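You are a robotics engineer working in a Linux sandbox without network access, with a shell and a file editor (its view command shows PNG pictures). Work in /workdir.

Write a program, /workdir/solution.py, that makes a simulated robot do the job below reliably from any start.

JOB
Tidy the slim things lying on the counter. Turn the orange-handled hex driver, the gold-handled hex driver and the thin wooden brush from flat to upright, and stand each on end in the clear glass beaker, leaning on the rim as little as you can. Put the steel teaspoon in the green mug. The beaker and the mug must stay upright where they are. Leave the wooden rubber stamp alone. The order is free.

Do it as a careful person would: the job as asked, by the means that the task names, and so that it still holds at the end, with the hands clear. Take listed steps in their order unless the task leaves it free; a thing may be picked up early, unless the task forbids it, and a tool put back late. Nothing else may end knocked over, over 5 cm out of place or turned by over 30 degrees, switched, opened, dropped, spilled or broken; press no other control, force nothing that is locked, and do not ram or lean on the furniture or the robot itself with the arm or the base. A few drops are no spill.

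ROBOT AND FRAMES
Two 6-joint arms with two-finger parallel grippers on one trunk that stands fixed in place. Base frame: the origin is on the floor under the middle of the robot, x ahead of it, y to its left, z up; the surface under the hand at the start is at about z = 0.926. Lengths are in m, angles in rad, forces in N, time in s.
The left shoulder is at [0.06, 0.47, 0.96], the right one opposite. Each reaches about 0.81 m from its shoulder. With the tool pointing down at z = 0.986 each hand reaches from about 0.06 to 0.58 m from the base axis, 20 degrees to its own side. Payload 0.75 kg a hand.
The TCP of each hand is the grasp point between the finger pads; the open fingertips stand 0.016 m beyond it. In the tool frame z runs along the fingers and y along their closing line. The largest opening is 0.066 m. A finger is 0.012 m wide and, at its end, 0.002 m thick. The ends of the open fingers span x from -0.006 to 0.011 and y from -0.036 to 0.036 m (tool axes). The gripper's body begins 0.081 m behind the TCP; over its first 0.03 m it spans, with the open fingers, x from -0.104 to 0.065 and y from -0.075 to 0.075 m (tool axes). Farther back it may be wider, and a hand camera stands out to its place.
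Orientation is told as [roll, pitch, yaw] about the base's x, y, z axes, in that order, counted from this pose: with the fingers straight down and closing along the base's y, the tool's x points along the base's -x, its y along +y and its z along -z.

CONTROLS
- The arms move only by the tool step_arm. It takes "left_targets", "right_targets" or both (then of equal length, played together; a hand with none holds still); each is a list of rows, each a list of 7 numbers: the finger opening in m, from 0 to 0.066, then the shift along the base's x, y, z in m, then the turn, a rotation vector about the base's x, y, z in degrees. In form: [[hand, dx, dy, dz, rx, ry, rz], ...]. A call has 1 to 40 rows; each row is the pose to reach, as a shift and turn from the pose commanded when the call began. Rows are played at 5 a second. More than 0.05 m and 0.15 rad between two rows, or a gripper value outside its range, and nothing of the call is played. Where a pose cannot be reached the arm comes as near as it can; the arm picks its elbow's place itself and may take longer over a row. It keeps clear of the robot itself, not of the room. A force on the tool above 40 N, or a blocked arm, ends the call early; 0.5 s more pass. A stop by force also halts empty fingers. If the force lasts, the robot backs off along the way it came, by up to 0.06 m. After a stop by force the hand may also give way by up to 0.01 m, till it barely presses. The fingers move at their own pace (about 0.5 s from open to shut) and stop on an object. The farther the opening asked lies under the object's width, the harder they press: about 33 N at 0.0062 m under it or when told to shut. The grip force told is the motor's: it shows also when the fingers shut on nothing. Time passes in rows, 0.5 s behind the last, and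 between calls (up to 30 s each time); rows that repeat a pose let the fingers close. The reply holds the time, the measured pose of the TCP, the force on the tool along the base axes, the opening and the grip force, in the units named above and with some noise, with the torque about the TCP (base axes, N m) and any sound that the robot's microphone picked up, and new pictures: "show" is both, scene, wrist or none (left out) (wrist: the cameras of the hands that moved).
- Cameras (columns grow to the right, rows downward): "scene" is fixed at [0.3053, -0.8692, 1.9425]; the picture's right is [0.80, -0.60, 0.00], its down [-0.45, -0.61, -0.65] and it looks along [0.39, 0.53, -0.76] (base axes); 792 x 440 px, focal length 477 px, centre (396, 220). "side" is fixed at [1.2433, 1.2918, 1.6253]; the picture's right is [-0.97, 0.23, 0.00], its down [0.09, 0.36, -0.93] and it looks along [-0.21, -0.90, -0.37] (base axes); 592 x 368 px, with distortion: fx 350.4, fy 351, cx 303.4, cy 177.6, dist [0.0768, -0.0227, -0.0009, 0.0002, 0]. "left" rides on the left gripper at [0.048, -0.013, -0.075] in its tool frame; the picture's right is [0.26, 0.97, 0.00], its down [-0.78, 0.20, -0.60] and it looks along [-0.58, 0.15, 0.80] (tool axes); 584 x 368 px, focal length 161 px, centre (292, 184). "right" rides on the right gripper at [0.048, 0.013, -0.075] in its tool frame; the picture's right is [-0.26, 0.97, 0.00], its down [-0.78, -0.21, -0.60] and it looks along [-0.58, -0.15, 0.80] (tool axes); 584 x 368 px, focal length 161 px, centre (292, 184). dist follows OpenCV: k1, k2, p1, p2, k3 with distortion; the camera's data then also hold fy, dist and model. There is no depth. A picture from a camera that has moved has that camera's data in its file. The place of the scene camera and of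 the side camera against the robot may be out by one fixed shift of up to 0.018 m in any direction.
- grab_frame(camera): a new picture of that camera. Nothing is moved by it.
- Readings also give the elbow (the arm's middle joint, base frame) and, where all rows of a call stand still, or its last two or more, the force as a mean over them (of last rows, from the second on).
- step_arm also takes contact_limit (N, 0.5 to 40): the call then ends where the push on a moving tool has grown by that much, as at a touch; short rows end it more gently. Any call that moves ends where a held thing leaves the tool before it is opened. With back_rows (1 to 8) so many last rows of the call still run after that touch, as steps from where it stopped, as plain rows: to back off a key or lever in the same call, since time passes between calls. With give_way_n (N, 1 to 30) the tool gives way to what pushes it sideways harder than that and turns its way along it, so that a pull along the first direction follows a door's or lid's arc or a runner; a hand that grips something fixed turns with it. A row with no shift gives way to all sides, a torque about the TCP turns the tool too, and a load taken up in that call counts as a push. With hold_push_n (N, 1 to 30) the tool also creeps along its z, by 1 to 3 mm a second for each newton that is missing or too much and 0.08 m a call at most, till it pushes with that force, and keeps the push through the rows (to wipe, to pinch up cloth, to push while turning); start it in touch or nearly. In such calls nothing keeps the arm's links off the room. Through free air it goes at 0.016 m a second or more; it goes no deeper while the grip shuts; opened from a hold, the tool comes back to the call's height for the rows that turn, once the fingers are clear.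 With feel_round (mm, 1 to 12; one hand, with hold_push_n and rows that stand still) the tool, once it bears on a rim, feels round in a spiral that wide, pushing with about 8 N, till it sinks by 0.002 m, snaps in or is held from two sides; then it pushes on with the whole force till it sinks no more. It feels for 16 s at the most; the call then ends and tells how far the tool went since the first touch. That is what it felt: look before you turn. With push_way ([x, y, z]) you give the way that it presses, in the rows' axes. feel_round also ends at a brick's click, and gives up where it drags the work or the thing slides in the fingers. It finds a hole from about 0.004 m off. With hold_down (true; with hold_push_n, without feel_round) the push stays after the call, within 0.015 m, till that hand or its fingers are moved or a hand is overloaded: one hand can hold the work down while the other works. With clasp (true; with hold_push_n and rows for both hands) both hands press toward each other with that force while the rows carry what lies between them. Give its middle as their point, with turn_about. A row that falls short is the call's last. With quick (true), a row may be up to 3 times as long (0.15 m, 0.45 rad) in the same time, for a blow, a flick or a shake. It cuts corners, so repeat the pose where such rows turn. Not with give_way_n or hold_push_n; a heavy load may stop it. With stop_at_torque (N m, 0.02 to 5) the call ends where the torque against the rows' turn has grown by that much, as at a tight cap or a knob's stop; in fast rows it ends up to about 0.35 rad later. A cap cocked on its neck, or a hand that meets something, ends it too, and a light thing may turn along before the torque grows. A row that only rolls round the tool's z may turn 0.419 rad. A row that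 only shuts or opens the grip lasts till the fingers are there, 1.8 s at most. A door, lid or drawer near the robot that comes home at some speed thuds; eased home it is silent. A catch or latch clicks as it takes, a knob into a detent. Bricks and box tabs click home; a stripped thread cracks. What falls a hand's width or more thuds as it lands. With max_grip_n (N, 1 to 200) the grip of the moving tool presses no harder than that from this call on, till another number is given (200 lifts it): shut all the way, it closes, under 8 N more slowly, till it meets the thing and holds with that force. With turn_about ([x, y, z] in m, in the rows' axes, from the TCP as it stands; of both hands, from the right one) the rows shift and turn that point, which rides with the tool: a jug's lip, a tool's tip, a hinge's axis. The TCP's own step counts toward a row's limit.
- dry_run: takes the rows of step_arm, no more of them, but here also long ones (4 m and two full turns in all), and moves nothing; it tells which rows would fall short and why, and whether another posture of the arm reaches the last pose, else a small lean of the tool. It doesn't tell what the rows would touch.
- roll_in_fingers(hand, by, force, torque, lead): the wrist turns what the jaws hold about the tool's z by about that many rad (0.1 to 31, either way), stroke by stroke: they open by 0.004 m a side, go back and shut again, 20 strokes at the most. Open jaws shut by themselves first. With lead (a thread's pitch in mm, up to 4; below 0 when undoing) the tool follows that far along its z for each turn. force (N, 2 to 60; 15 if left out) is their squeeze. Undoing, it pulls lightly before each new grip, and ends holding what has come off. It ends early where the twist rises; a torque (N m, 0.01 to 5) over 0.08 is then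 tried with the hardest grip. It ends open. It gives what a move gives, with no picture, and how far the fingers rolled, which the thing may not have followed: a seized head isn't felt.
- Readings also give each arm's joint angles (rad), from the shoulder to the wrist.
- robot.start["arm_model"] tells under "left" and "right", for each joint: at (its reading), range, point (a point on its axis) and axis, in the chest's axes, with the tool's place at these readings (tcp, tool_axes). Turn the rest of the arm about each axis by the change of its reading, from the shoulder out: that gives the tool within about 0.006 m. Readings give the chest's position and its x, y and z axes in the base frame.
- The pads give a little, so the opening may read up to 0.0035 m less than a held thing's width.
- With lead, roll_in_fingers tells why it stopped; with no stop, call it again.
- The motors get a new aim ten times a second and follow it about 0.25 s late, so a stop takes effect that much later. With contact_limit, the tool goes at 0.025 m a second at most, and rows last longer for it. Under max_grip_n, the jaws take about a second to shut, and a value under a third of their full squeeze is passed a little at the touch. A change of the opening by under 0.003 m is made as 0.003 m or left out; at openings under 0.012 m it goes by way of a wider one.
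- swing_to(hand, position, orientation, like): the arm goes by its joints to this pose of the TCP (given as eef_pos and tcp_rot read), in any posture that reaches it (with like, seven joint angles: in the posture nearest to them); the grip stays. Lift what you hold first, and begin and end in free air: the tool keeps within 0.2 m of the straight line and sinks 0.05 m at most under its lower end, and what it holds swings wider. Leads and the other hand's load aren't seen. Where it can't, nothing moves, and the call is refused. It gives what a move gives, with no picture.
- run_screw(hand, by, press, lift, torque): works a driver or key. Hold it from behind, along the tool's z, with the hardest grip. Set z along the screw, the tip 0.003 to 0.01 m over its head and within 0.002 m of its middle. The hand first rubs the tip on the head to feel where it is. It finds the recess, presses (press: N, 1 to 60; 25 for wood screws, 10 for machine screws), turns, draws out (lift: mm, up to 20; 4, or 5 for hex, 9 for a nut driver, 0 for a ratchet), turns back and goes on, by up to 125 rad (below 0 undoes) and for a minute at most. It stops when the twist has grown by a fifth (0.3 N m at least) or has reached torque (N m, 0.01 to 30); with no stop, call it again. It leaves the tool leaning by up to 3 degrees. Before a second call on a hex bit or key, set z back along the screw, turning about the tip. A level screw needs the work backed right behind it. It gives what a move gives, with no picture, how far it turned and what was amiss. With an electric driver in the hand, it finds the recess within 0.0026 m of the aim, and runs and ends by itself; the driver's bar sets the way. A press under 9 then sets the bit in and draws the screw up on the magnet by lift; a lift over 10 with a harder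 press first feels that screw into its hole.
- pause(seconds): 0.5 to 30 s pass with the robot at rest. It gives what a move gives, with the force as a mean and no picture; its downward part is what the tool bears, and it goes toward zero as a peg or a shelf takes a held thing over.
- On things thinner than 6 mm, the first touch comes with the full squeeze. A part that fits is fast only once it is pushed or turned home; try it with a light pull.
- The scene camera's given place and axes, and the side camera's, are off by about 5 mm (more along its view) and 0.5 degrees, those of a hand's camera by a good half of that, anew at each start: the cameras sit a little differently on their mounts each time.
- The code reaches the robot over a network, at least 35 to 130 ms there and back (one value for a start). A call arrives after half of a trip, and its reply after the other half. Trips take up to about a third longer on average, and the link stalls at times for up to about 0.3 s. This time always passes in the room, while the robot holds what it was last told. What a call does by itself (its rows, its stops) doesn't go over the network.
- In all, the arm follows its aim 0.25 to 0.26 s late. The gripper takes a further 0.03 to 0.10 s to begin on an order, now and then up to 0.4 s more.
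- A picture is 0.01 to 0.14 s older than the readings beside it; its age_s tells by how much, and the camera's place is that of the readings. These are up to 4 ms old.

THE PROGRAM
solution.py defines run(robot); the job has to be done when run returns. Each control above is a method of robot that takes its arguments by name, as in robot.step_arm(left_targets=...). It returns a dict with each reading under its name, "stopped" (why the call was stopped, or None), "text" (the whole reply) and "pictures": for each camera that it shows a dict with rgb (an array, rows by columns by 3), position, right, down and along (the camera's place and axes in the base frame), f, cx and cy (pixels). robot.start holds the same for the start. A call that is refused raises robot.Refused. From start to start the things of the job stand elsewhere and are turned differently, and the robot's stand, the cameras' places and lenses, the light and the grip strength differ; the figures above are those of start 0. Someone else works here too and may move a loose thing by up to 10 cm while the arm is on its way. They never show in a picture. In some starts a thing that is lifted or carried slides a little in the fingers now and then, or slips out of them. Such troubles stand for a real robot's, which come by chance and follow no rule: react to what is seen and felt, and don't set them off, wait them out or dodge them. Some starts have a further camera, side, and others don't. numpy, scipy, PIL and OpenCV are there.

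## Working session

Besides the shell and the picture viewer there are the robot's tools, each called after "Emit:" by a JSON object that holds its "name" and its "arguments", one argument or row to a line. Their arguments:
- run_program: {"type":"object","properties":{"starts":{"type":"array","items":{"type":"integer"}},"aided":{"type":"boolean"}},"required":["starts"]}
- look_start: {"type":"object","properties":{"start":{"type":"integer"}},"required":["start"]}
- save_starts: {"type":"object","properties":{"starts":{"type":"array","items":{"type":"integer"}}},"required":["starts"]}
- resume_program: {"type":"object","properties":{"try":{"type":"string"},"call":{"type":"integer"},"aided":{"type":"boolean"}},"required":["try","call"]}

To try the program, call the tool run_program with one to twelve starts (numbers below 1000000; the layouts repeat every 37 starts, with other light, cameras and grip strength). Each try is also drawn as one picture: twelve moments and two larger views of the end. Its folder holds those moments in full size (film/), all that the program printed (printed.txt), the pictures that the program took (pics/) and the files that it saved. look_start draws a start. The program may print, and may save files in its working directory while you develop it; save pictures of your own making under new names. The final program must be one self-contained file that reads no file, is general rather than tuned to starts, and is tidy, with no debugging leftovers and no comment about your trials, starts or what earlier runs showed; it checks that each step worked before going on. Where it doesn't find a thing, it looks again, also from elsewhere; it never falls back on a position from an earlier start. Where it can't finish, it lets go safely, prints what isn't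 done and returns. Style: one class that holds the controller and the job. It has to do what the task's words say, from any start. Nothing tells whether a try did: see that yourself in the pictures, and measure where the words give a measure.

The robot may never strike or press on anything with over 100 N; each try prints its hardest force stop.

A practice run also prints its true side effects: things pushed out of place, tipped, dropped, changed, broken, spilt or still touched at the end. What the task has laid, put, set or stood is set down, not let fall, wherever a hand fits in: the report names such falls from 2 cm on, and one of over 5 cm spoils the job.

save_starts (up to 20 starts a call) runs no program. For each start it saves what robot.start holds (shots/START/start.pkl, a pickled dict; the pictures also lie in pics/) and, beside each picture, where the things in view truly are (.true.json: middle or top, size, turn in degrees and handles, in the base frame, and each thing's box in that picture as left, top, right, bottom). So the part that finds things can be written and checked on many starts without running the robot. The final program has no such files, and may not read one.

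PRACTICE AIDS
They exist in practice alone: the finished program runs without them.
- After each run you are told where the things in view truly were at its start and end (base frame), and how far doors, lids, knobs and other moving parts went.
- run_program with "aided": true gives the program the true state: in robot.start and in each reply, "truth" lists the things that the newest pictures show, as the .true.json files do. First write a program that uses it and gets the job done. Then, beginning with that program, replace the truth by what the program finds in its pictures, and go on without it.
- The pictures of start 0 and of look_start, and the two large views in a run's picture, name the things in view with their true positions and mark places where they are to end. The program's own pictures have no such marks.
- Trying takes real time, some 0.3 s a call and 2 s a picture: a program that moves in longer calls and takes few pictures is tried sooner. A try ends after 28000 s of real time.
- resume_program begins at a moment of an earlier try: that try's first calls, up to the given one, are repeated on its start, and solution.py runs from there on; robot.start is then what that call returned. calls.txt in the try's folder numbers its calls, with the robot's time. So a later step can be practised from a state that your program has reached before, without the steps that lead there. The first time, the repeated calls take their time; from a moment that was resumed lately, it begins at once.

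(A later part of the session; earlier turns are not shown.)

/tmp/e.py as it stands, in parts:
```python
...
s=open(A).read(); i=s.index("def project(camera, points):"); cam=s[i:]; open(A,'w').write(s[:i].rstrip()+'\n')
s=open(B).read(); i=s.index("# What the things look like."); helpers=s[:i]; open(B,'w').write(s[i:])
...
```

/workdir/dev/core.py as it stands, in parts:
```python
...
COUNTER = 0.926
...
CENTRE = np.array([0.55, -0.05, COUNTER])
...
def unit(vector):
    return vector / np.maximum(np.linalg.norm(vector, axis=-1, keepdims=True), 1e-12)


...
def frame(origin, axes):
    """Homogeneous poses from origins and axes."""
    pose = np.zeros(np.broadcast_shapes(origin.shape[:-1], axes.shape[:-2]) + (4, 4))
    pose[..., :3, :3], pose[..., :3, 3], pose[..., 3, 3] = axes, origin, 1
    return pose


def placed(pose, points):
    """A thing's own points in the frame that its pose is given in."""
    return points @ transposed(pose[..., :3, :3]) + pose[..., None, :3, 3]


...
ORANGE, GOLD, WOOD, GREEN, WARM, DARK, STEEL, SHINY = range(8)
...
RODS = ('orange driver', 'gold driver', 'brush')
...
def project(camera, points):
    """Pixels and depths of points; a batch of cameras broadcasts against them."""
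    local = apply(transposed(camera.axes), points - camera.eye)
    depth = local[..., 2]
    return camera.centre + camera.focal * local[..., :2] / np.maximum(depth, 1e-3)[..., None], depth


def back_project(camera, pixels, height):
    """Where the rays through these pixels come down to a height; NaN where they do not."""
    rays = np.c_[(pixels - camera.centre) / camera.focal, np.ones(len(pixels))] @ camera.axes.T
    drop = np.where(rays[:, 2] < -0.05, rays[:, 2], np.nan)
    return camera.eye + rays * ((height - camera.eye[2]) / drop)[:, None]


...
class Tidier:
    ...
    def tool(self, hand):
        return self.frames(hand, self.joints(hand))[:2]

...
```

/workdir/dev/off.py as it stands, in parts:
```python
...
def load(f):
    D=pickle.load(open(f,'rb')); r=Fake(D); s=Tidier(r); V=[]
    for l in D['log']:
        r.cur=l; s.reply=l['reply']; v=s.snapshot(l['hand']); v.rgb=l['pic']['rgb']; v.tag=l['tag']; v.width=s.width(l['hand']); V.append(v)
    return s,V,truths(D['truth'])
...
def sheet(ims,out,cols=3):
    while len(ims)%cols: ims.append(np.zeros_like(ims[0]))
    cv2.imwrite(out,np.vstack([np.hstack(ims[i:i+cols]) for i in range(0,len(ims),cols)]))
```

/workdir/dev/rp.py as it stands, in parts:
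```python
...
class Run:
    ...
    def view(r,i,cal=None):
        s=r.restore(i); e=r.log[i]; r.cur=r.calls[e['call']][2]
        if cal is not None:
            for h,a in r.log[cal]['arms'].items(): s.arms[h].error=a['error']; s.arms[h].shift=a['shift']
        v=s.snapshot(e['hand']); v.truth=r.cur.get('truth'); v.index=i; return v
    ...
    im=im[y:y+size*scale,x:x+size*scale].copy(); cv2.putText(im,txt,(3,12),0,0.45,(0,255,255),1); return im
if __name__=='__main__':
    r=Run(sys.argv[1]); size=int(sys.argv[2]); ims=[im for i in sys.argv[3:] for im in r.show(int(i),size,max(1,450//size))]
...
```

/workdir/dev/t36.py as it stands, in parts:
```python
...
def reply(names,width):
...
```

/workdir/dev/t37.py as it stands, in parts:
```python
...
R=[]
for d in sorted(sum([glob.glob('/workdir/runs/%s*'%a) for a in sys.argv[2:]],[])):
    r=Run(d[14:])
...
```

View /workdir/dev/a.png

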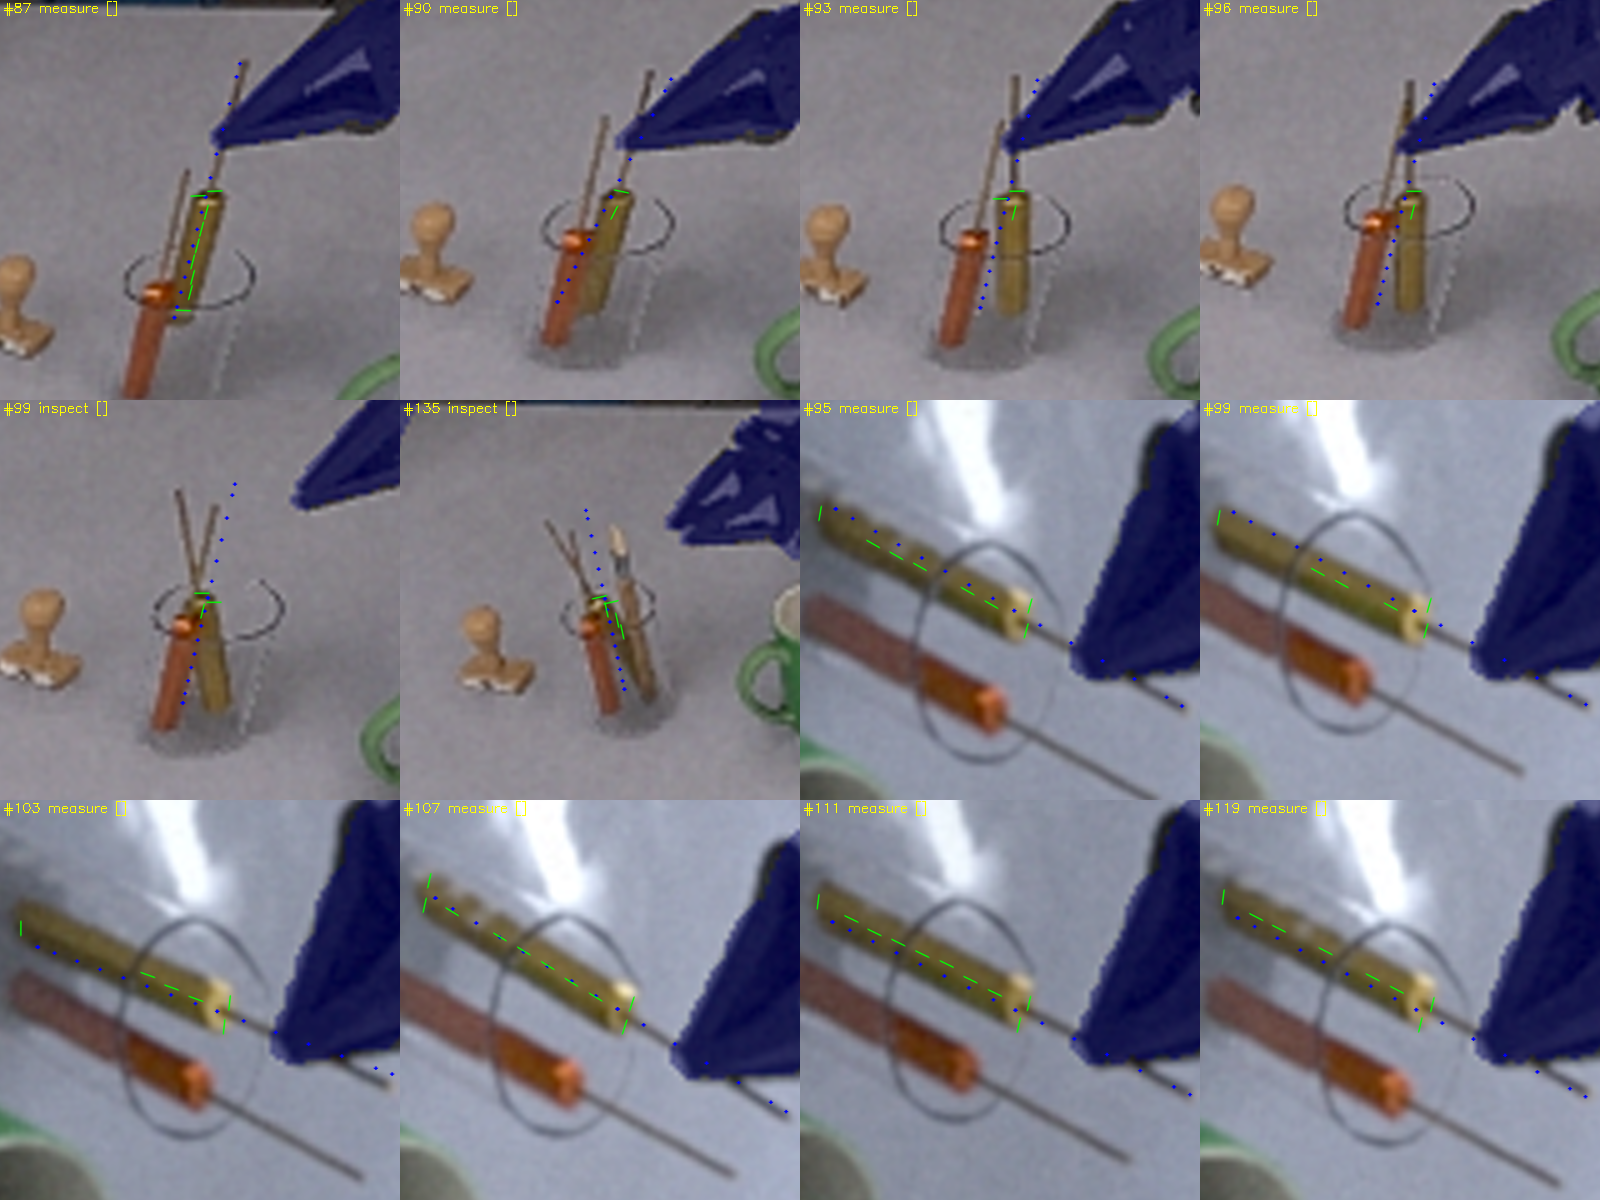

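```bash
cd /workdir/dev; cat > t38.py <<'EOF'
"audit: both pictures after the last rod's release, turned upright. args: run prefixes"
from rp import *
def upright(rgb,cam,P,half=0.115,size=260,txt=''):
    (u,w),z=project(cam,np.array([P,P+0.01*Z])); up=w-u; a=np.degrees(np.arctan2(up[0],-up[1]))
    # re-render as a camera that looks straight at P, so that verticals through P are vertical
    f=unit(P-cam.eye); r=unit(np.cross(f,Z)); d=np.cross(f,r); g=np.linspace(-half,half,size)
    pts=P+g[None,:,None]*r+g[:,None,None]*d; m=project(cam,pts)[0].astype(np.float32)
    o=cv2.remap(rgb[...,::-1].copy(),m[...,0],m[...,1],cv2.INTER_CUBIC); o=np.clip(o*(200/max(np.percentile(o,90),1)),0,255).astype(np.uint8)
    o=o[:,size//5:-size//5].copy(); cv2.putText(o,txt,(2,12),0,0.4,(0,0,255),1); return o
if __name__=='__main__':
    ims=[]
    for d in sorted(sum([glob.glob('/workdir/runs/%s*'%a) for a in sys.argv[1:]],[])):
        r=Run(d[14:]); I=[i for i,e in enumerate(r.log) if e['kind']=='inspect']
        if not I: continue
        e=r.log[I[-1]]; P=e['things']['beaker'][1][:3,3]+0.085*Z
        for j in e['views'][:2]:
            v=r.view(j,I[-1]); ims.append(upright(v.rgb,v.camera,P,txt=d[14:].replace('start','')))
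    sheet(ims,'/workdir/dev/a.png',8)
EOF
OMP_NUM_THREADS=1 python t38.py 027; cp a.png b.png;  OMP_NUM_THREADS=1 python t38.py 024 025; python - <<'EOF'
import pickle
D=pickle.load(open('/workdir/runs/026_start106/log.pkl','rb'))
T=[c[2]['truth'] for c in D['calls'] if c[2] and c[2].get('truth')]
print([t for t in T[-8] if 'brush' in t['name'] or 'driver' in t['name']] or T[-3])
print([t for t in D['start']['truth'] if 'brush' in t['name']])
EOF
```

```text
[{'name': 'hex driver', 'centre': [0.611, -0.049, 1.013], 'size': [0.019, 0.165, 0.016], 'yaw': -80.0, 'tilt': 90, 'foot_top_z': [0.93, 1.095]}, {'name': 'hex driver', 'centre': [0.591, -0.03, 1.012], 'size': [0.019, 0.165, 0.016], 'yaw': -75.0, 'tilt': 90, 'foot_top_z': [0.93, 1.095]}, {'name': 'lacquer brush', 'centre': [0.594, -0.046, 1.009], 'size': [0.159, 0.014, 0.011], 'yaw': 23.0, 'tilt': 78, 'foot_top_z': [0.93, 1.088], 'handles': [[0.589, -0.048, 0.985]]}]
[{'name': 'lacquer brush', 'centre': [0.486, -0.302, 0.931], 'size': [0.159, 0.014, 0.011], 'yaw': 180.0, 'tilt': 0, 'foot_top_z': [0.926, 0.937], 'handles': [[0.511, -0.302, 0.931]]}]
```

View /workdir/dev/b.png

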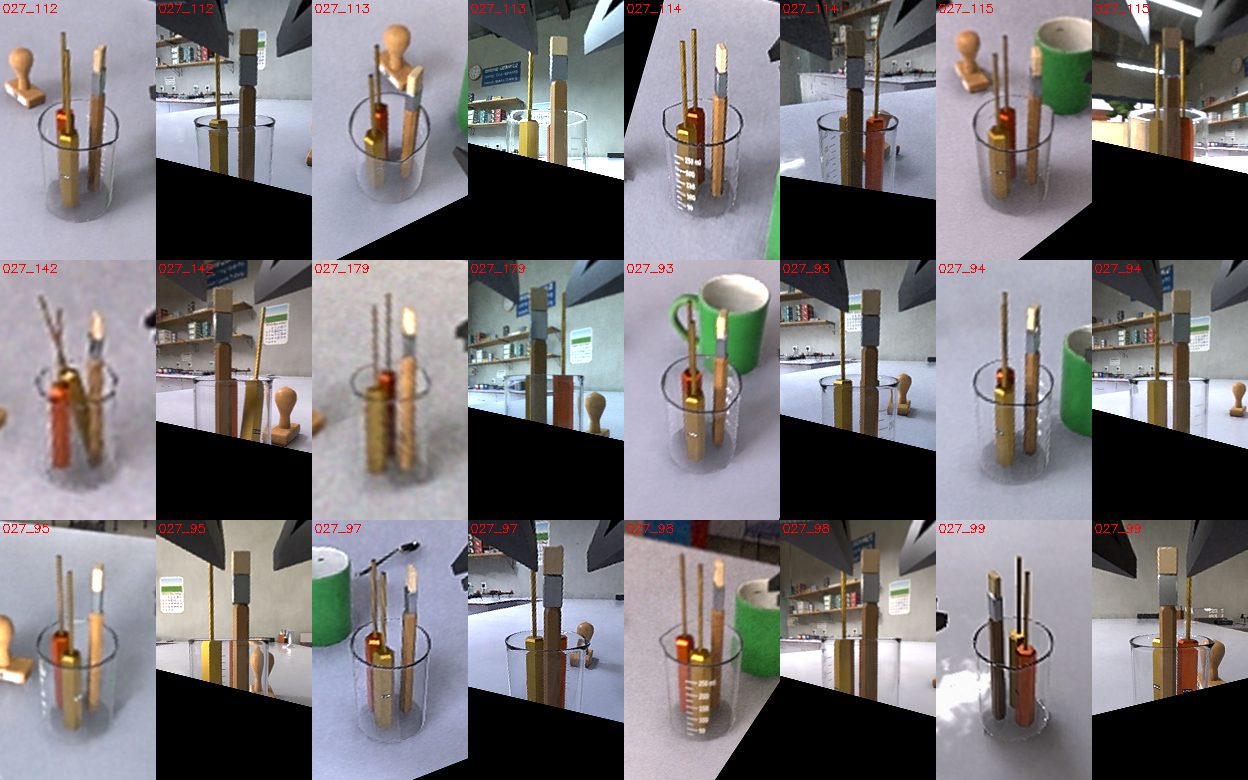

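View /workdir/dev/a.png

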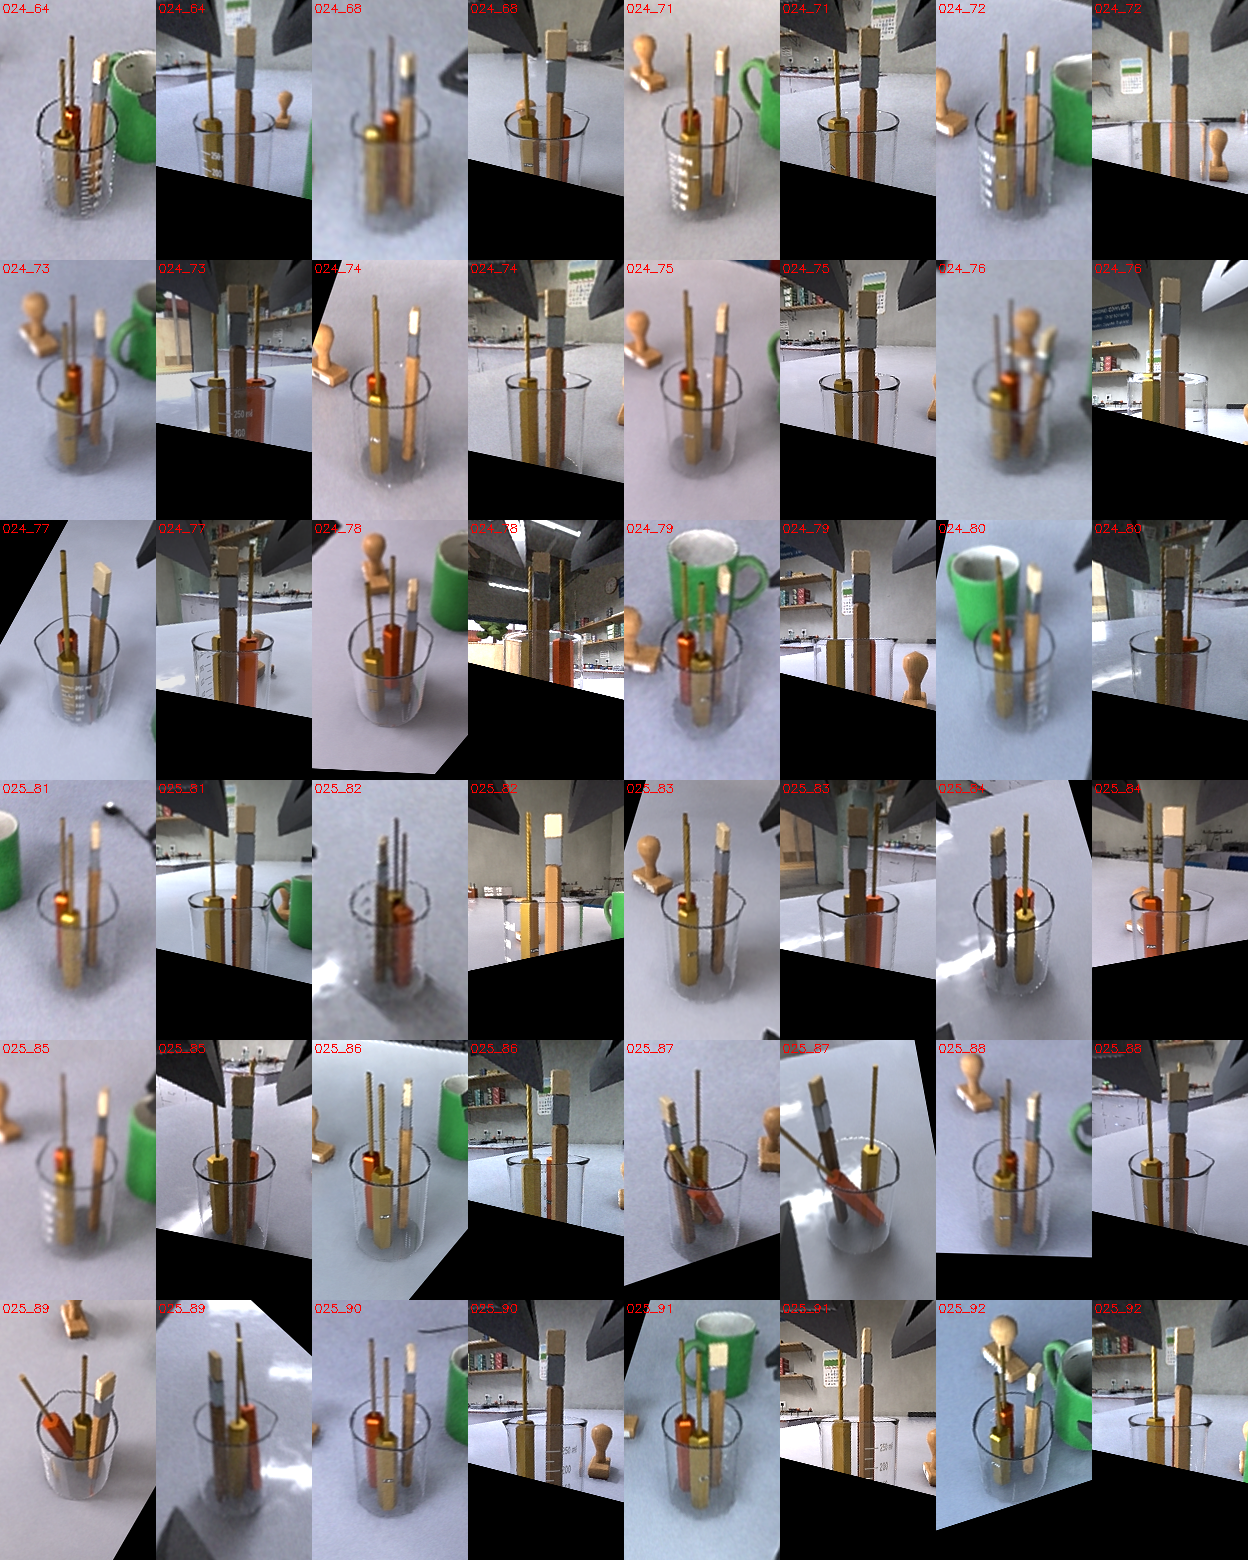

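```bash
cd /workdir/dev; cat t32.py; grep -n "measure\|inspect\|PRINT" ../runs/025_start89/trace.txt | cut -c1-170 | sed -n 1,60p; grep -n "brush" ../runs/024_start76/trace.txt | cut -c1-170 | tail -12; ls -la ../runs/*/log.pkl | awk '{s+=$5} END {print s/1e9, NR}'; df -h /workdir | tail -1; grep -l "" ../runs/0*/log.pkl | cut -d/ -f3 | cut -c1-3 | uniq -c
```

```text
from rp import *
for d in sorted(sum([glob.glob('/workdir/runs/%s*'%a) for a in sys.argv[1:]],[])):
    r=Run(d[14:]); out={}; known={}
    T0=r.start['truth']
    for t in T0: known[t['name']]=t
    for i,e in enumerate(r.log):
        if e['kind']!='measure' or e['name']=='spoon': continue
        s=r.restore(i); h=[h for h,a in e['arms'].items() if a['load']][0]
        T=[t for j in e['views'] for t in r.calls[r.log[j]['call']][2].get('truth',[])]
        for t in T:
            if t['name']=='lab beaker': known['lab beaker']=t
        b=known['lab beaker']; B=np.array(b['centre'])+0.002*level(np.radians(b['yaw']))
        th=s.things[e['name']]; m=middle(th)
        c=[np.array(t['centre']) for t in T if t['name']==('lacquer brush' if e['name']=='brush' else 'hex driver')]
        if not c: continue
        c=min(c,key=lambda c:np.linalg.norm(c-m)); be=s.things['beaker'].pose[:3,3]
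        er=((m-be)-(c-B))[:2]*1e3; eye=s.camera(OTHER[h],s.joints(OTHER[h])).eye
        out.setdefault((e['name'][:3],h[0]),[]).append((np.linalg.norm(er),np.linalg.norm(eye-be-RIM_HEIGHT*Z),(m-c)[2]*1e3))
    for k,v in out.items(): v=np.array(v); print(d[14:],k,'dist %.2f dz %.1f'%(v[-1,1],np.median(v[:,2])),v[:,0].round(1))
39:96 #38 measure orange driver True [] tip in thing [120.4  -0.2  -4.5] pitch 21.8 yaw -0.1 foot [-49.5  20.1 104.7] lean [ 0.5 -0.5]
42:100 #42 measure orange driver True [] tip in thing [120.   -0.2  -5.5] pitch 20.8 yaw -0.1 foot [ 13.2  -3.3 109.2] lean [ 1.1 -0.3]
45:104 #46 measure orange driver True [] tip in thing [ 1.203e+02 -1.000e-01 -4.800e+00] pitch 23.5 yaw 0.3 foot [ 22.9  -7.2 109.4] lean [-2.5  1.5]
48:108 #50 measure orange driver True [] tip in thing [120.2  -1.1  -3.7] pitch 24.5 yaw -0.4 foot [ 19.4  -2.1 114.9] lean [-1.1  0.1]
51:112 #54 measure orange driver True [] tip in thing [119.1  -0.8  -6. ] pitch 22.5 yaw 0.4 foot [ 9.7 -3.  60.4] lean [2.2 0.2]
54:116 #58 measure orange driver True [] tip in thing [119.3  -0.6  -6.2] pitch 22.0 yaw 0.6 foot [15.3 -3.6 59.8] lean [0.5 0. ]
57:120 #62 measure orange driver True [] tip in thing [ 1.193e+02 -1.000e-01 -6.600e+00] pitch 21.1 yaw 0.9 foot [15.3 -2.5 17.7] lean [ 0.7 -0.1]
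60:123 #66 measure orange driver True [] tip in thing [119.9  -0.2  -6.4] pitch 20.5 yaw 0.8 foot [15.2 -4.8  7.5] lean [0.6 0.3]
63:128 #69 inspect orange driver True [] foot [16.7 -4.5  6.8] lean [ 0.5 -0.4]
76:148 #77 measure gold driver True [] tip in thing [118.8   1.3  -6.1] pitch 22.3 yaw 0.5 foot [-70.6  41.7 105.1] lean [0.3 0.1]
79:152 #81 measure gold driver True [] tip in thing [120.2  -0.4  -6.1] pitch 23.5 yaw -0.3 foot [ -0.3  16.2 106.9] lean [-1.4  0. ]
82:156 #85 measure gold driver True [] tip in thing [119.5  -0.4  -5.6] pitch 24.6 yaw 1.2 foot [ -2.9  11.9 110.1] lean [-0.   1.6]
85:160 #89 measure gold driver True [] tip in thing [120.3  -0.9  -5.7] pitch 25.7 yaw 0.6 foot [ -0.7  18.6 108.6] lean [-1.4 -0.8]
88:164 #93 measure gold driver True [] tip in thing [120.4  -1.   -5.3] pitch 26.6 yaw 0.7 foot [ -3.5  16.3 106.8] lean [-0.6  0.1]
92:168 #98 measure gold driver True [] tip in thing [119.   -0.3  -8.6] pitch 18.0 yaw 0.7 foot [-22.5  24.6  59.6] lean [ 7.9 -3.8]
96:172 #103 measure gold driver True [] tip in thing [118.8   0.7  -9. ] pitch 17.4 yaw 0.2 foot [-6.1 16.1 59.5] lean [ 0.2 -0.6]
100:176 #108 measure gold driver True [] tip in thing [119.4  -0.4  -8. ] pitch 17.9 yaw 0.7 foot [-1.7 16.4 14. ] lean [-0.2  0.4]
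104:179 #113 measure gold driver True [] tip in thing [118.7  -0.5  -7.4] pitch 18.2 yaw 0.9 foot [-1.5 14.1  6.9] lean [-0.6  0.8]
107:184 #116 inspect gold driver True [] foot [-3.  13.3  7.2] lean [-1.   1.7]
121:204 #125 measure brush True [] tip in thing [ 1.207e+02  1.000e-01 -4.500e+00] pitch 30.8 yaw -0.7 foot [-71.7 -46.4 105.2] lean [-0.3 -0.9]
124:207 #130 measure brush True [] tip in thing [120.9  -0.3  -3.9] pitch 30.5 yaw -1.0 foot [-62.7 -69.5 103.9] lean [ 0.1 -0.8]
127:211 #134 measure brush True [] tip in thing [122.7  -0.4  -3. ] pitch 29.9 yaw -0.9 foot [ -8.4 -14.7 108. ] lean [0.6 0.5]
130:215 #138 measure brush True [] tip in thing [121.1  -0.3  -3.4] pitch 31.0 yaw -0.9 foot [ -8.2 -12.7  58. ] lean [-0.9 -0.6]
134:219 #143 measure brush True [] tip in thing [120.4  -0.3  -3.7] pitch 31.7 yaw -1.7 foot [ -8.1 -11.8  19.7] lean [-0.4 -1. ]
138:222 #148 measure brush True [] tip in thing [120.2  -0.2  -3.4] pitch 30.9 yaw -1.5 foot [-10.2 -10.7  11. ] lean [-0.2 -0.2]
141:227 #151 inspect gold driver False [] [0.46   0.0166 0.9332] [-0.017  0.03   0.999]
142:227 #152 inspect brush True [] foot [-11.7 -13.1  11.2] lean [ 0.2 -1.7]
143:234 #155 inspect gold driver True [] foot [16.6 -7.5  3.8] lean [-4.3  0.6]
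156:252 #163 measure spoon False [] tip in thing [97.1 -0.  -5.7] pitch 14.5 yaw 0.0 foot [-64.4  28.5 106.6] lean [ 0.6 -0. ]
113:200 #110 measure brush True [] tip in thing [121.6   0.8  -4.1] pitch -2.2 yaw -0.5 foot [-81.2 -35.  107.2] lean [2.1 0.4]
117:204 #115 measure brush True [] tip in thing [122.5   1.9  -3.3] pitch -1.7 yaw -0.9 foot [-13.5  -6.7 108.9] lean [-0.2 -0.7]
121:208 #120 measure brush True [] tip in thing [122.3   1.6  -4.3] pitch -2.1 yaw -1.5 foot [-17.1  -9.5  54.5] lean [1.1 0.3]
125:212 #125 measure brush True [] tip in thing [122.7   1.9  -3.9] pitch -2.2 yaw -1.8 foot [-13.7  -8.7  58.1] lean [0.1 0.1]
128:216 #129 measure brush True [] tip in thing [121.2   1.1  -0.2] pitch -4.4 yaw -1.6 foot [-14.8  -8.3  18.8] lean [2.  0.8]
132:220 #134 measure brush True [] tip in thing [118.4   1.3   3.3] pitch -7.3 yaw 0.3 foot [-16.8 -12.6  18.3] lean [2.2 3.1]
136:224 #139 measure brush True [] tip in thing [121.5   1.8  -3.2] pitch -3.0 yaw -0.7 foot [-13.4  -6.7  11.5] lean [-3.6 -2.1]
140:228 #144 measure brush False [] tip in thing [121.5   1.8  -3.2] pitch -3.0 yaw -0.7 foot [-13.8  -9.   15.1] lean [0.2 0.3]
144:231 #149 measure brush True [] tip in thing [119.9   2.4   0.6] pitch -5.0 yaw -0.2 foot [-12.9  -7.9  12.5] lean [0.8 0.6]
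148:235 #154 measure brush False [] tip in thing [119.9   2.4   0.6] pitch -5.0 yaw -0.2 foot [-14.9  -9.   18. ] lean [0.1 0.1]
152:238 #159 measure brush True [] tip in thing [118.7   3.1   4.8] pitch -7.1 yaw -0.7 foot [-16.2  -4.9  14.2] lean [ 1.2 -0.3]
155:243 #162 inspect brush True [] foot [-18.1  -2.9  14.1] lean [-3.3 -2.8]
5.69319 108
/dev/vda        252G   11G   71G  13% /
      1 004
      2 005
      1 008
      1 009
      3 011
     12 012
      1 013
      2 014
      2 018
      8 019
     12 020
      1 021
      1 022
     12 023
     12 024
     12 025
     12 026
     12 027
      1 029
```

```bash
cd /workdir/dev; cat > t39.py <<'EOF'
"raw colour features along rods in the watcher's view, inside the glass"
from rp import *
def feats(v):
    im=cv2.GaussianBlur(v.rgb.astype(np.float32),(0,0),0.6); hidden=np.isnan(v.maps[0]); pixels=np.argwhere(~hidden)[::7]
    ground=back_project(v.camera,pixels[:,::-1],COUNTER); work=np.linalg.norm((ground[:,:2]-CENTRE[:2])*[1.5,1],axis=1)
    near=np.argsort(np.nan_to_num(work,nan=9))[:max((work<0.4).sum(),800)]; px=im[tuple(pixels[near].T)]; b=px.sum(1); lo,hi=np.percentile(b,[55,88]); grey=np.median(px[(b>=lo)&(b<=hi)],0)
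    red,green,blue=np.moveaxis(im/grey,-1,0); warm=(red-blue)/(red+blue+0.1); hue=(red-green)/np.maximum(red-blue,0.03)+0.15*warm
    return np.stack([warm,hue,(red+green+blue)/3,v.maps[STEEL].astype(np.float32)])
if __name__=='__main__':
  for d in sorted(sum([glob.glob('/workdir/runs/%s*'%a) for a in sys.argv[1:]],[])):
    r=Run(d[14:]); line=d[14:].ljust(13)
    for n,c in zip(RODS,(ORANGE,GOLD,WOOD)):
        I=[i for i,e in enumerate(r.log) if e['kind']=='measure' and e['name']==n and e['things'][n][1][2,3]<COUNTER+0.03]
        if not I: continue
        i=I[0]; v=r.view(r.log[i]['views'][0],i); F=feats(v); pose=r.log[i]['things'][n][1]
        u=np.rint(project(v.camera,placed(pose,np.outer(np.linspace(0.008,0.05,12),X)))[0]).astype(int).clip(0,[583,367])
        f=F[:,u[:,1],u[:,0]]; line+=' | %s w%.2f h%.2f±%.2f l%.2f s%.2f map%.2f'%(n[:2],*np.median(f[:2],1),f[1].std(),*np.median(f[2:],1),np.nanmean(v.maps[c][u[:,1],u[:,0]].astype(float)))
    print(line)
EOF
(OMP_NUM_THREADS=1 python t39.py 024 025 > o1.txt &  OMP_NUM_THREADS=1 python t39.py 026 027 029 > o2.txt; wait); cat o1.txt o2.txt; OMP_NUM_THREADS=1 python - <<'EOF'
import t36
from t36 import *
from t39 import feats
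V=reply([316,317],0.013); s=t36.s; v=V[0]; F=feats(v); pose=frame(*s.tool('left'))@s.arms['left'].load.held
u=np.rint(project(v.camera,placed(pose,np.outer(np.linspace(0.005,0.105,14),X)))[0]).astype(int)
for dv in (-1,0): print(F[:,u[:,1]+dv,u[:,0]].round(2))
EOF
```

```text
024_start64   | or w0.36 h0.80±0.03 l0.49 s0.00 map0.52 | go w0.35 h0.37±0.03 l0.36 s0.00 map0.75 | br w0.33 h0.53±0.02 l0.48 s0.05 map0.88
024_start68   | or w0.34 h0.83±0.01 l0.51 s0.00 map0.37 | go w0.30 h0.38±0.01 l0.54 s0.02 map0.64 | br w0.29 h0.54±0.01 l0.53 s0.04 map0.83
024_start71   | or w0.74 h0.79±0.01 l0.32 s0.00 map1.00 | go w0.44 h0.43±0.03 l0.35 s0.00 map0.87 | br w0.37 h0.54±0.01 l0.54 s0.00 map0.99
024_start72   | or w0.36 h0.82±0.03 l0.55 s0.00 map0.51 | go w0.38 h0.38±0.03 l0.42 s0.00 map0.79 | br w0.34 h0.52±0.01 l0.66 s0.00 map0.99
024_start73   | or w0.37 h0.81±0.03 l0.49 s0.00 map0.53 | go w0.27 h0.47±0.02 l0.39 s0.15 map0.27 | br w0.25 h0.58±0.02 l0.48 s0.23 map0.67
024_start74   | or w0.33 h0.83±0.02 l0.48 s0.00 map0.32 | go w0.45 h0.36±0.02 l0.41 s0.00 map0.90 | br w0.36 h0.52±0.01 l0.67 s0.00 map1.00
024_start75   | or w0.40 h0.80±0.02 l0.40 s0.00 map0.44 | go w0.39 h0.35±0.02 l0.40 s0.00 map0.81 | br w0.30 h0.53±0.01 l0.44 s0.03 map0.81
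024_start76   | or w0.30 h0.81±0.01 l0.66 s0.05 map0.30 | go w0.27 h0.34±0.02 l0.40 s0.24 map0.57 | br w0.26 h0.55±0.02 l0.41 s0.32 map0.66
024_start77   | or w0.32 h0.84±0.01 l0.50 s0.00 map0.33 | go w0.42 h0.40±0.01 l0.35 s0.00 map0.75 | br w0.19 h0.54±0.01 l0.42 s0.40 map0.61
024_start78   | or w0.33 h0.84±0.01 l0.45 s0.00 map0.32 | go w0.25 h0.45±0.04 l0.35 s0.27 map0.54 | br w0.20 h0.59±0.02 l0.39 s0.37 map0.56
024_start79   | or w0.54 h0.80±0.02 l0.41 s0.00 map0.67 | go w0.37 h0.41±0.02 l0.39 s0.00 map0.75 | br w0.23 h0.58±0.04 l0.40 s0.44 map0.63
024_start80   | or w0.35 h0.81±0.03 l0.54 s0.00 map0.36 | go w0.28 h0.38±0.02 l0.52 s0.12 map0.58 | br w0.28 h0.55±0.01 l0.68 s0.00 map0.76
025_start81   | or w0.33 h0.82±0.00 l0.51 s0.00 map0.32 | go w0.33 h0.39±0.01 l0.52 s0.00 map0.70 | br w0.27 h0.56±0.02 l0.40 s0.36 map0.75
025_start82   | or w0.39 h0.81±0.02 l0.51 s0.00 map0.45 | go w0.40 h0.71±0.03 l0.31 s0.00 map0.00 | br w0.19 h0.53±0.05 l0.37 s0.79 map0.40
025_start83   | or w0.39 h0.84±0.05 l0.35 s0.00 map0.52 | go w0.27 h0.41±0.02 l0.51 s0.12 map0.52 | br w0.32 h0.55±0.01 l0.36 s0.00 map0.82
025_start84   | or w0.46 h0.82±0.01 l0.43 s0.00 map0.64 | go w0.36 h0.40±0.01 l0.50 s0.00 map0.82 | br w0.18 h0.51±0.01 l0.38 s0.74 map0.38
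025_start85   | or w0.43 h0.75±0.02 l0.34 s0.00 map0.56 | go w0.44 h0.38±0.02 l0.36 s0.00 map0.85 | br w0.29 h0.54±0.02 l0.39 s0.14 map0.83
025_start86   | or w0.43 h0.79±0.01 l0.46 s0.00 map0.48 | go w0.46 h0.38±0.02 l0.42 s0.00 map0.91 | br w0.37 h0.53±0.01 l0.54 s0.00 map0.97
025_start87   | or w0.32 h0.83±0.01 l0.65 s0.00 map0.32 | go w0.26 h0.66±0.16 l0.41 s0.20 map0.19 | br w0.23 h0.82±0.07 l0.43 s0.32 map0.00
025_start88   | or w0.42 h0.81±0.02 l0.46 s0.00 map0.56 | go w0.35 h0.43±0.02 l0.33 s0.00 map0.75 | br w0.28 h0.55±0.02 l0.49 s0.08 map0.79
025_start89   | or w0.34 h0.83±0.02 l0.49 s0.00 map0.38 | go w0.30 h0.39±0.02 l0.50 s0.01 map0.64 | br w0.33 h0.53±0.02 l0.72 s0.00 map0.96
025_start90   | or w0.48 h0.81±0.01 l0.54 s0.00 map0.60 | go w0.44 h0.42±0.03 l0.39 s0.00 map0.75 | br w0.27 h0.54±0.03 l0.35 s0.30 map0.69
025_start91   | or w0.43 h0.81±0.01 l0.55 s0.00 map0.50 | go w0.32 h0.41±0.01 l0.43 s0.03 map0.69 | br w0.23 h0.55±0.02 l0.49 s0.17 map0.65
025_start92   | or w0.54 h0.79±0.03 l0.44 s0.00 map0.69 | go w0.44 h0.37±0.02 l0.42 s0.00 map0.92 | br w0.42 h0.55±0.02 l0.76 s0.00 map0.92
026_start100  | or w0.38 h0.81±0.02 l0.58 s0.00 map0.43 | go w0.62 h0.54±0.02 l0.30 s0.00 map0.00 | br w0.30 h0.53±0.01 l0.54 s0.04 map0.84
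026_start101  | or w0.39 h0.76±0.03 l0.48 s0.00 map0.43 | go w0.40 h0.36±0.03 l0.42 s0.00 map0.85 | br w0.26 h0.52±0.02 l0.49 s0.09 map0.65
026_start102  | or w0.44 h0.81±0.01 l0.48 s0.00 map0.50 | go w0.43 h0.41±0.02 l0.40 s0.00 map0.89 | br w0.38 h0.53±0.01 l0.57 s0.00 map0.99
026_start103  | or w0.46 h0.78±0.04 l0.40 s0.00 map0.59 | go w0.35 h0.35±0.02 l0.49 s0.01 map0.74 | br w0.39 h0.58±0.02 l0.30 s0.00 map0.78
026_start104  | or w0.40 h0.82±0.02 l0.45 s0.00 map0.45 | go w0.55 h0.52±0.03 l0.30 s0.00 map0.06 | br w0.21 h0.54±0.04 l0.36 s0.72 map0.46
026_start105  | or w0.33 h0.84±0.01 l0.48 s0.23 map0.32 | go w0.34 h0.38±0.01 l0.48 s0.00 map0.75 | br w0.28 h0.55±0.01 l0.61 s0.13 map0.78
026_start106  | or w0.47 h0.78±0.01 l0.43 s0.00 map0.67 | go w0.37 h0.38±0.01 l0.53 s0.00 map0.84 | br w0.33 h0.53±0.01 l0.44 s0.00 map0.93
026_start107  | or w0.30 h0.81±0.04 l0.44 s0.08 map0.30 | go w0.48 h0.39±0.02 l0.38 s0.00 map0.92 | br w0.30 h0.51±0.02 l0.53 s0.22 map0.86
026_start108  | or w0.69 h0.78±0.01 l0.39 s0.00 map0.92 | go w0.41 h0.40±0.01 l0.41 s0.00 map0.78 | br w0.32 h0.56±0.07 l0.32 s0.13 map0.77
026_start109  | or w0.42 h0.81±0.02 l0.44 s0.00 map0.64 | go w0.45 h0.41±0.02 l0.43 s0.00 map0.96 | br w0.34 h0.53±0.01 l0.44 s0.00 map0.99
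026_start110  | or w0.37 h0.81±0.02 l0.48 s0.00 map0.55 | go w0.30 h0.52±0.02 l0.38 s0.00 map0.05 | br w0.29 h0.54±0.01 l0.46 s0.15 map0.80
026_start111  | or w0.69 h0.79±0.01 l0.32 s0.00 map0.98 | go w0.38 h0.37±0.02 l0.38 s0.00 map0.78 | br w0.32 h0.55±0.01 l0.40 s0.32 map0.89
027_start112  | or w0.27 h0.81±0.02 l0.45 s0.15 map0.27 | go w0.32 h0.36±0.03 l0.39 s0.00 map0.69 | br w0.33 h0.56±0.02 l0.29 s0.00 map0.88
027_start113  | or w0.31 h0.77±0.02 l0.40 s0.01 map0.39 | go w0.36 h0.36±0.02 l0.44 s0.00 map0.78 | br w0.42 h0.55±0.03 l0.55 s0.00 map0.83
027_start114  | or w0.76 h0.77±0.02 l0.37 s0.00 map0.90 | go w0.44 h0.42±0.04 l0.30 s0.00 map0.86 | br w0.40 h0.53±0.01 l0.57 s0.00 map1.00
027_start115  | or w0.73 h0.78±0.02 l0.33 s0.00 map0.82 | go w0.34 h0.42±0.02 l0.39 s0.00 map0.67 | br w0.30 h0.54±0.03 l0.37 s0.05 map0.83
027_start142  | or w0.58 h0.79±0.01 l0.42 s0.00 map0.77 | go w0.56 h0.78±0.02 l0.43 s0.00 map0.00 | br w0.29 h0.53±0.03 l0.46 s0.07 map0.83
027_start179  | or w0.41 h0.79±0.01 l0.46 s0.10 map0.45 | go w0.43 h0.38±0.03 l0.52 s0.00 map0.99 | br w0.34 h0.57±0.03 l0.60 s0.05 map0.97
027_start93   | or w0.49 h0.80±0.02 l0.39 s0.00 map0.69 | go w0.46 h0.41±0.02 l0.36 s0.00 map0.93 | br w0.36 h0.53±0.02 l0.50 s0.00 map0.92
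027_start94   | or w0.42 h0.72±0.03 l0.37 s0.00 map0.62 | go w0.41 h0.39±0.01 l0.44 s0.00 map0.88 | br w0.35 h0.54±0.02 l0.38 s0.00 map0.94
027_start95   | or w0.45 h0.81±0.02 l0.61 s0.00 map0.61 | go w0.45 h0.39±0.01 l0.49 s0.00 map0.93 | br w0.32 h0.53±0.01 l0.68 s0.03 map0.91
027_start97   | or w0.33 h0.82±0.02 l0.54 s0.00 map0.31 | go w0.28 h0.42±0.06 l0.44 s0.10 map0.64 | br w0.33 h0.54±0.03 l0.50 s0.00 map0.91
027_start98   | or w0.33 h0.83±0.01 l0.59 s0.00 map0.33 | go w0.34 h0.39±0.01 l0.47 s0.00 map0.75 | br w0.31 h0.55±0.07 l0.31 s0.00 map0.73
027_start99   | or w0.46 h0.80±0.01 l0.41 s0.00 map0.54 | go w0.41 h0.81±0.01 l0.47 s0.00 map0.00 | br w0.19 h0.60±0.03 l0.35 s0.70 map0.41
029_start124  | or w0.34 h0.83±0.01 l0.46 s0.00 map0.35 | go w0.65 h0.63±0.04 l0.33 s0.00 map0.00 | br w0.16 h0.58±0.03 l0.33 s0.94 map0.32
[[0.04 0.04 0.04 0.08 0.06 0.07 0.04 0.11 0.07 0.14 0.1  0.17 0.11 0.08]
 [0.34 0.52 0.62 0.59 0.52 0.75 0.65 0.7  0.63 0.65 0.58 0.62 0.58 0.5 ]
 [0.9  0.54 0.62 0.48 0.59 0.53 0.58 0.43 0.59 0.42 0.56 0.41 0.42 0.41]
 [0.   0.67 0.52 0.8  0.61 0.72 0.63 0.9  0.64 0.94 0.71 0.86 0.96 0.98]]
[[0.06 0.08 0.08 0.11 0.1  0.09 0.07 0.16 0.15 0.19 0.18 0.21 0.21 0.13]
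 [0.53 0.57 0.78 0.6  0.6  0.73 0.51 0.67 0.65 0.67 0.58 0.63 0.58 0.49]
 [0.56 0.44 0.43 0.4  0.42 0.43 0.51 0.29 0.36 0.31 0.37 0.33 0.32 0.38]
 [0.6  0.85 0.86 0.94 0.91 0.89 0.75 1.   1.   0.94 0.9  0.86 0.9  1.  ]]
```

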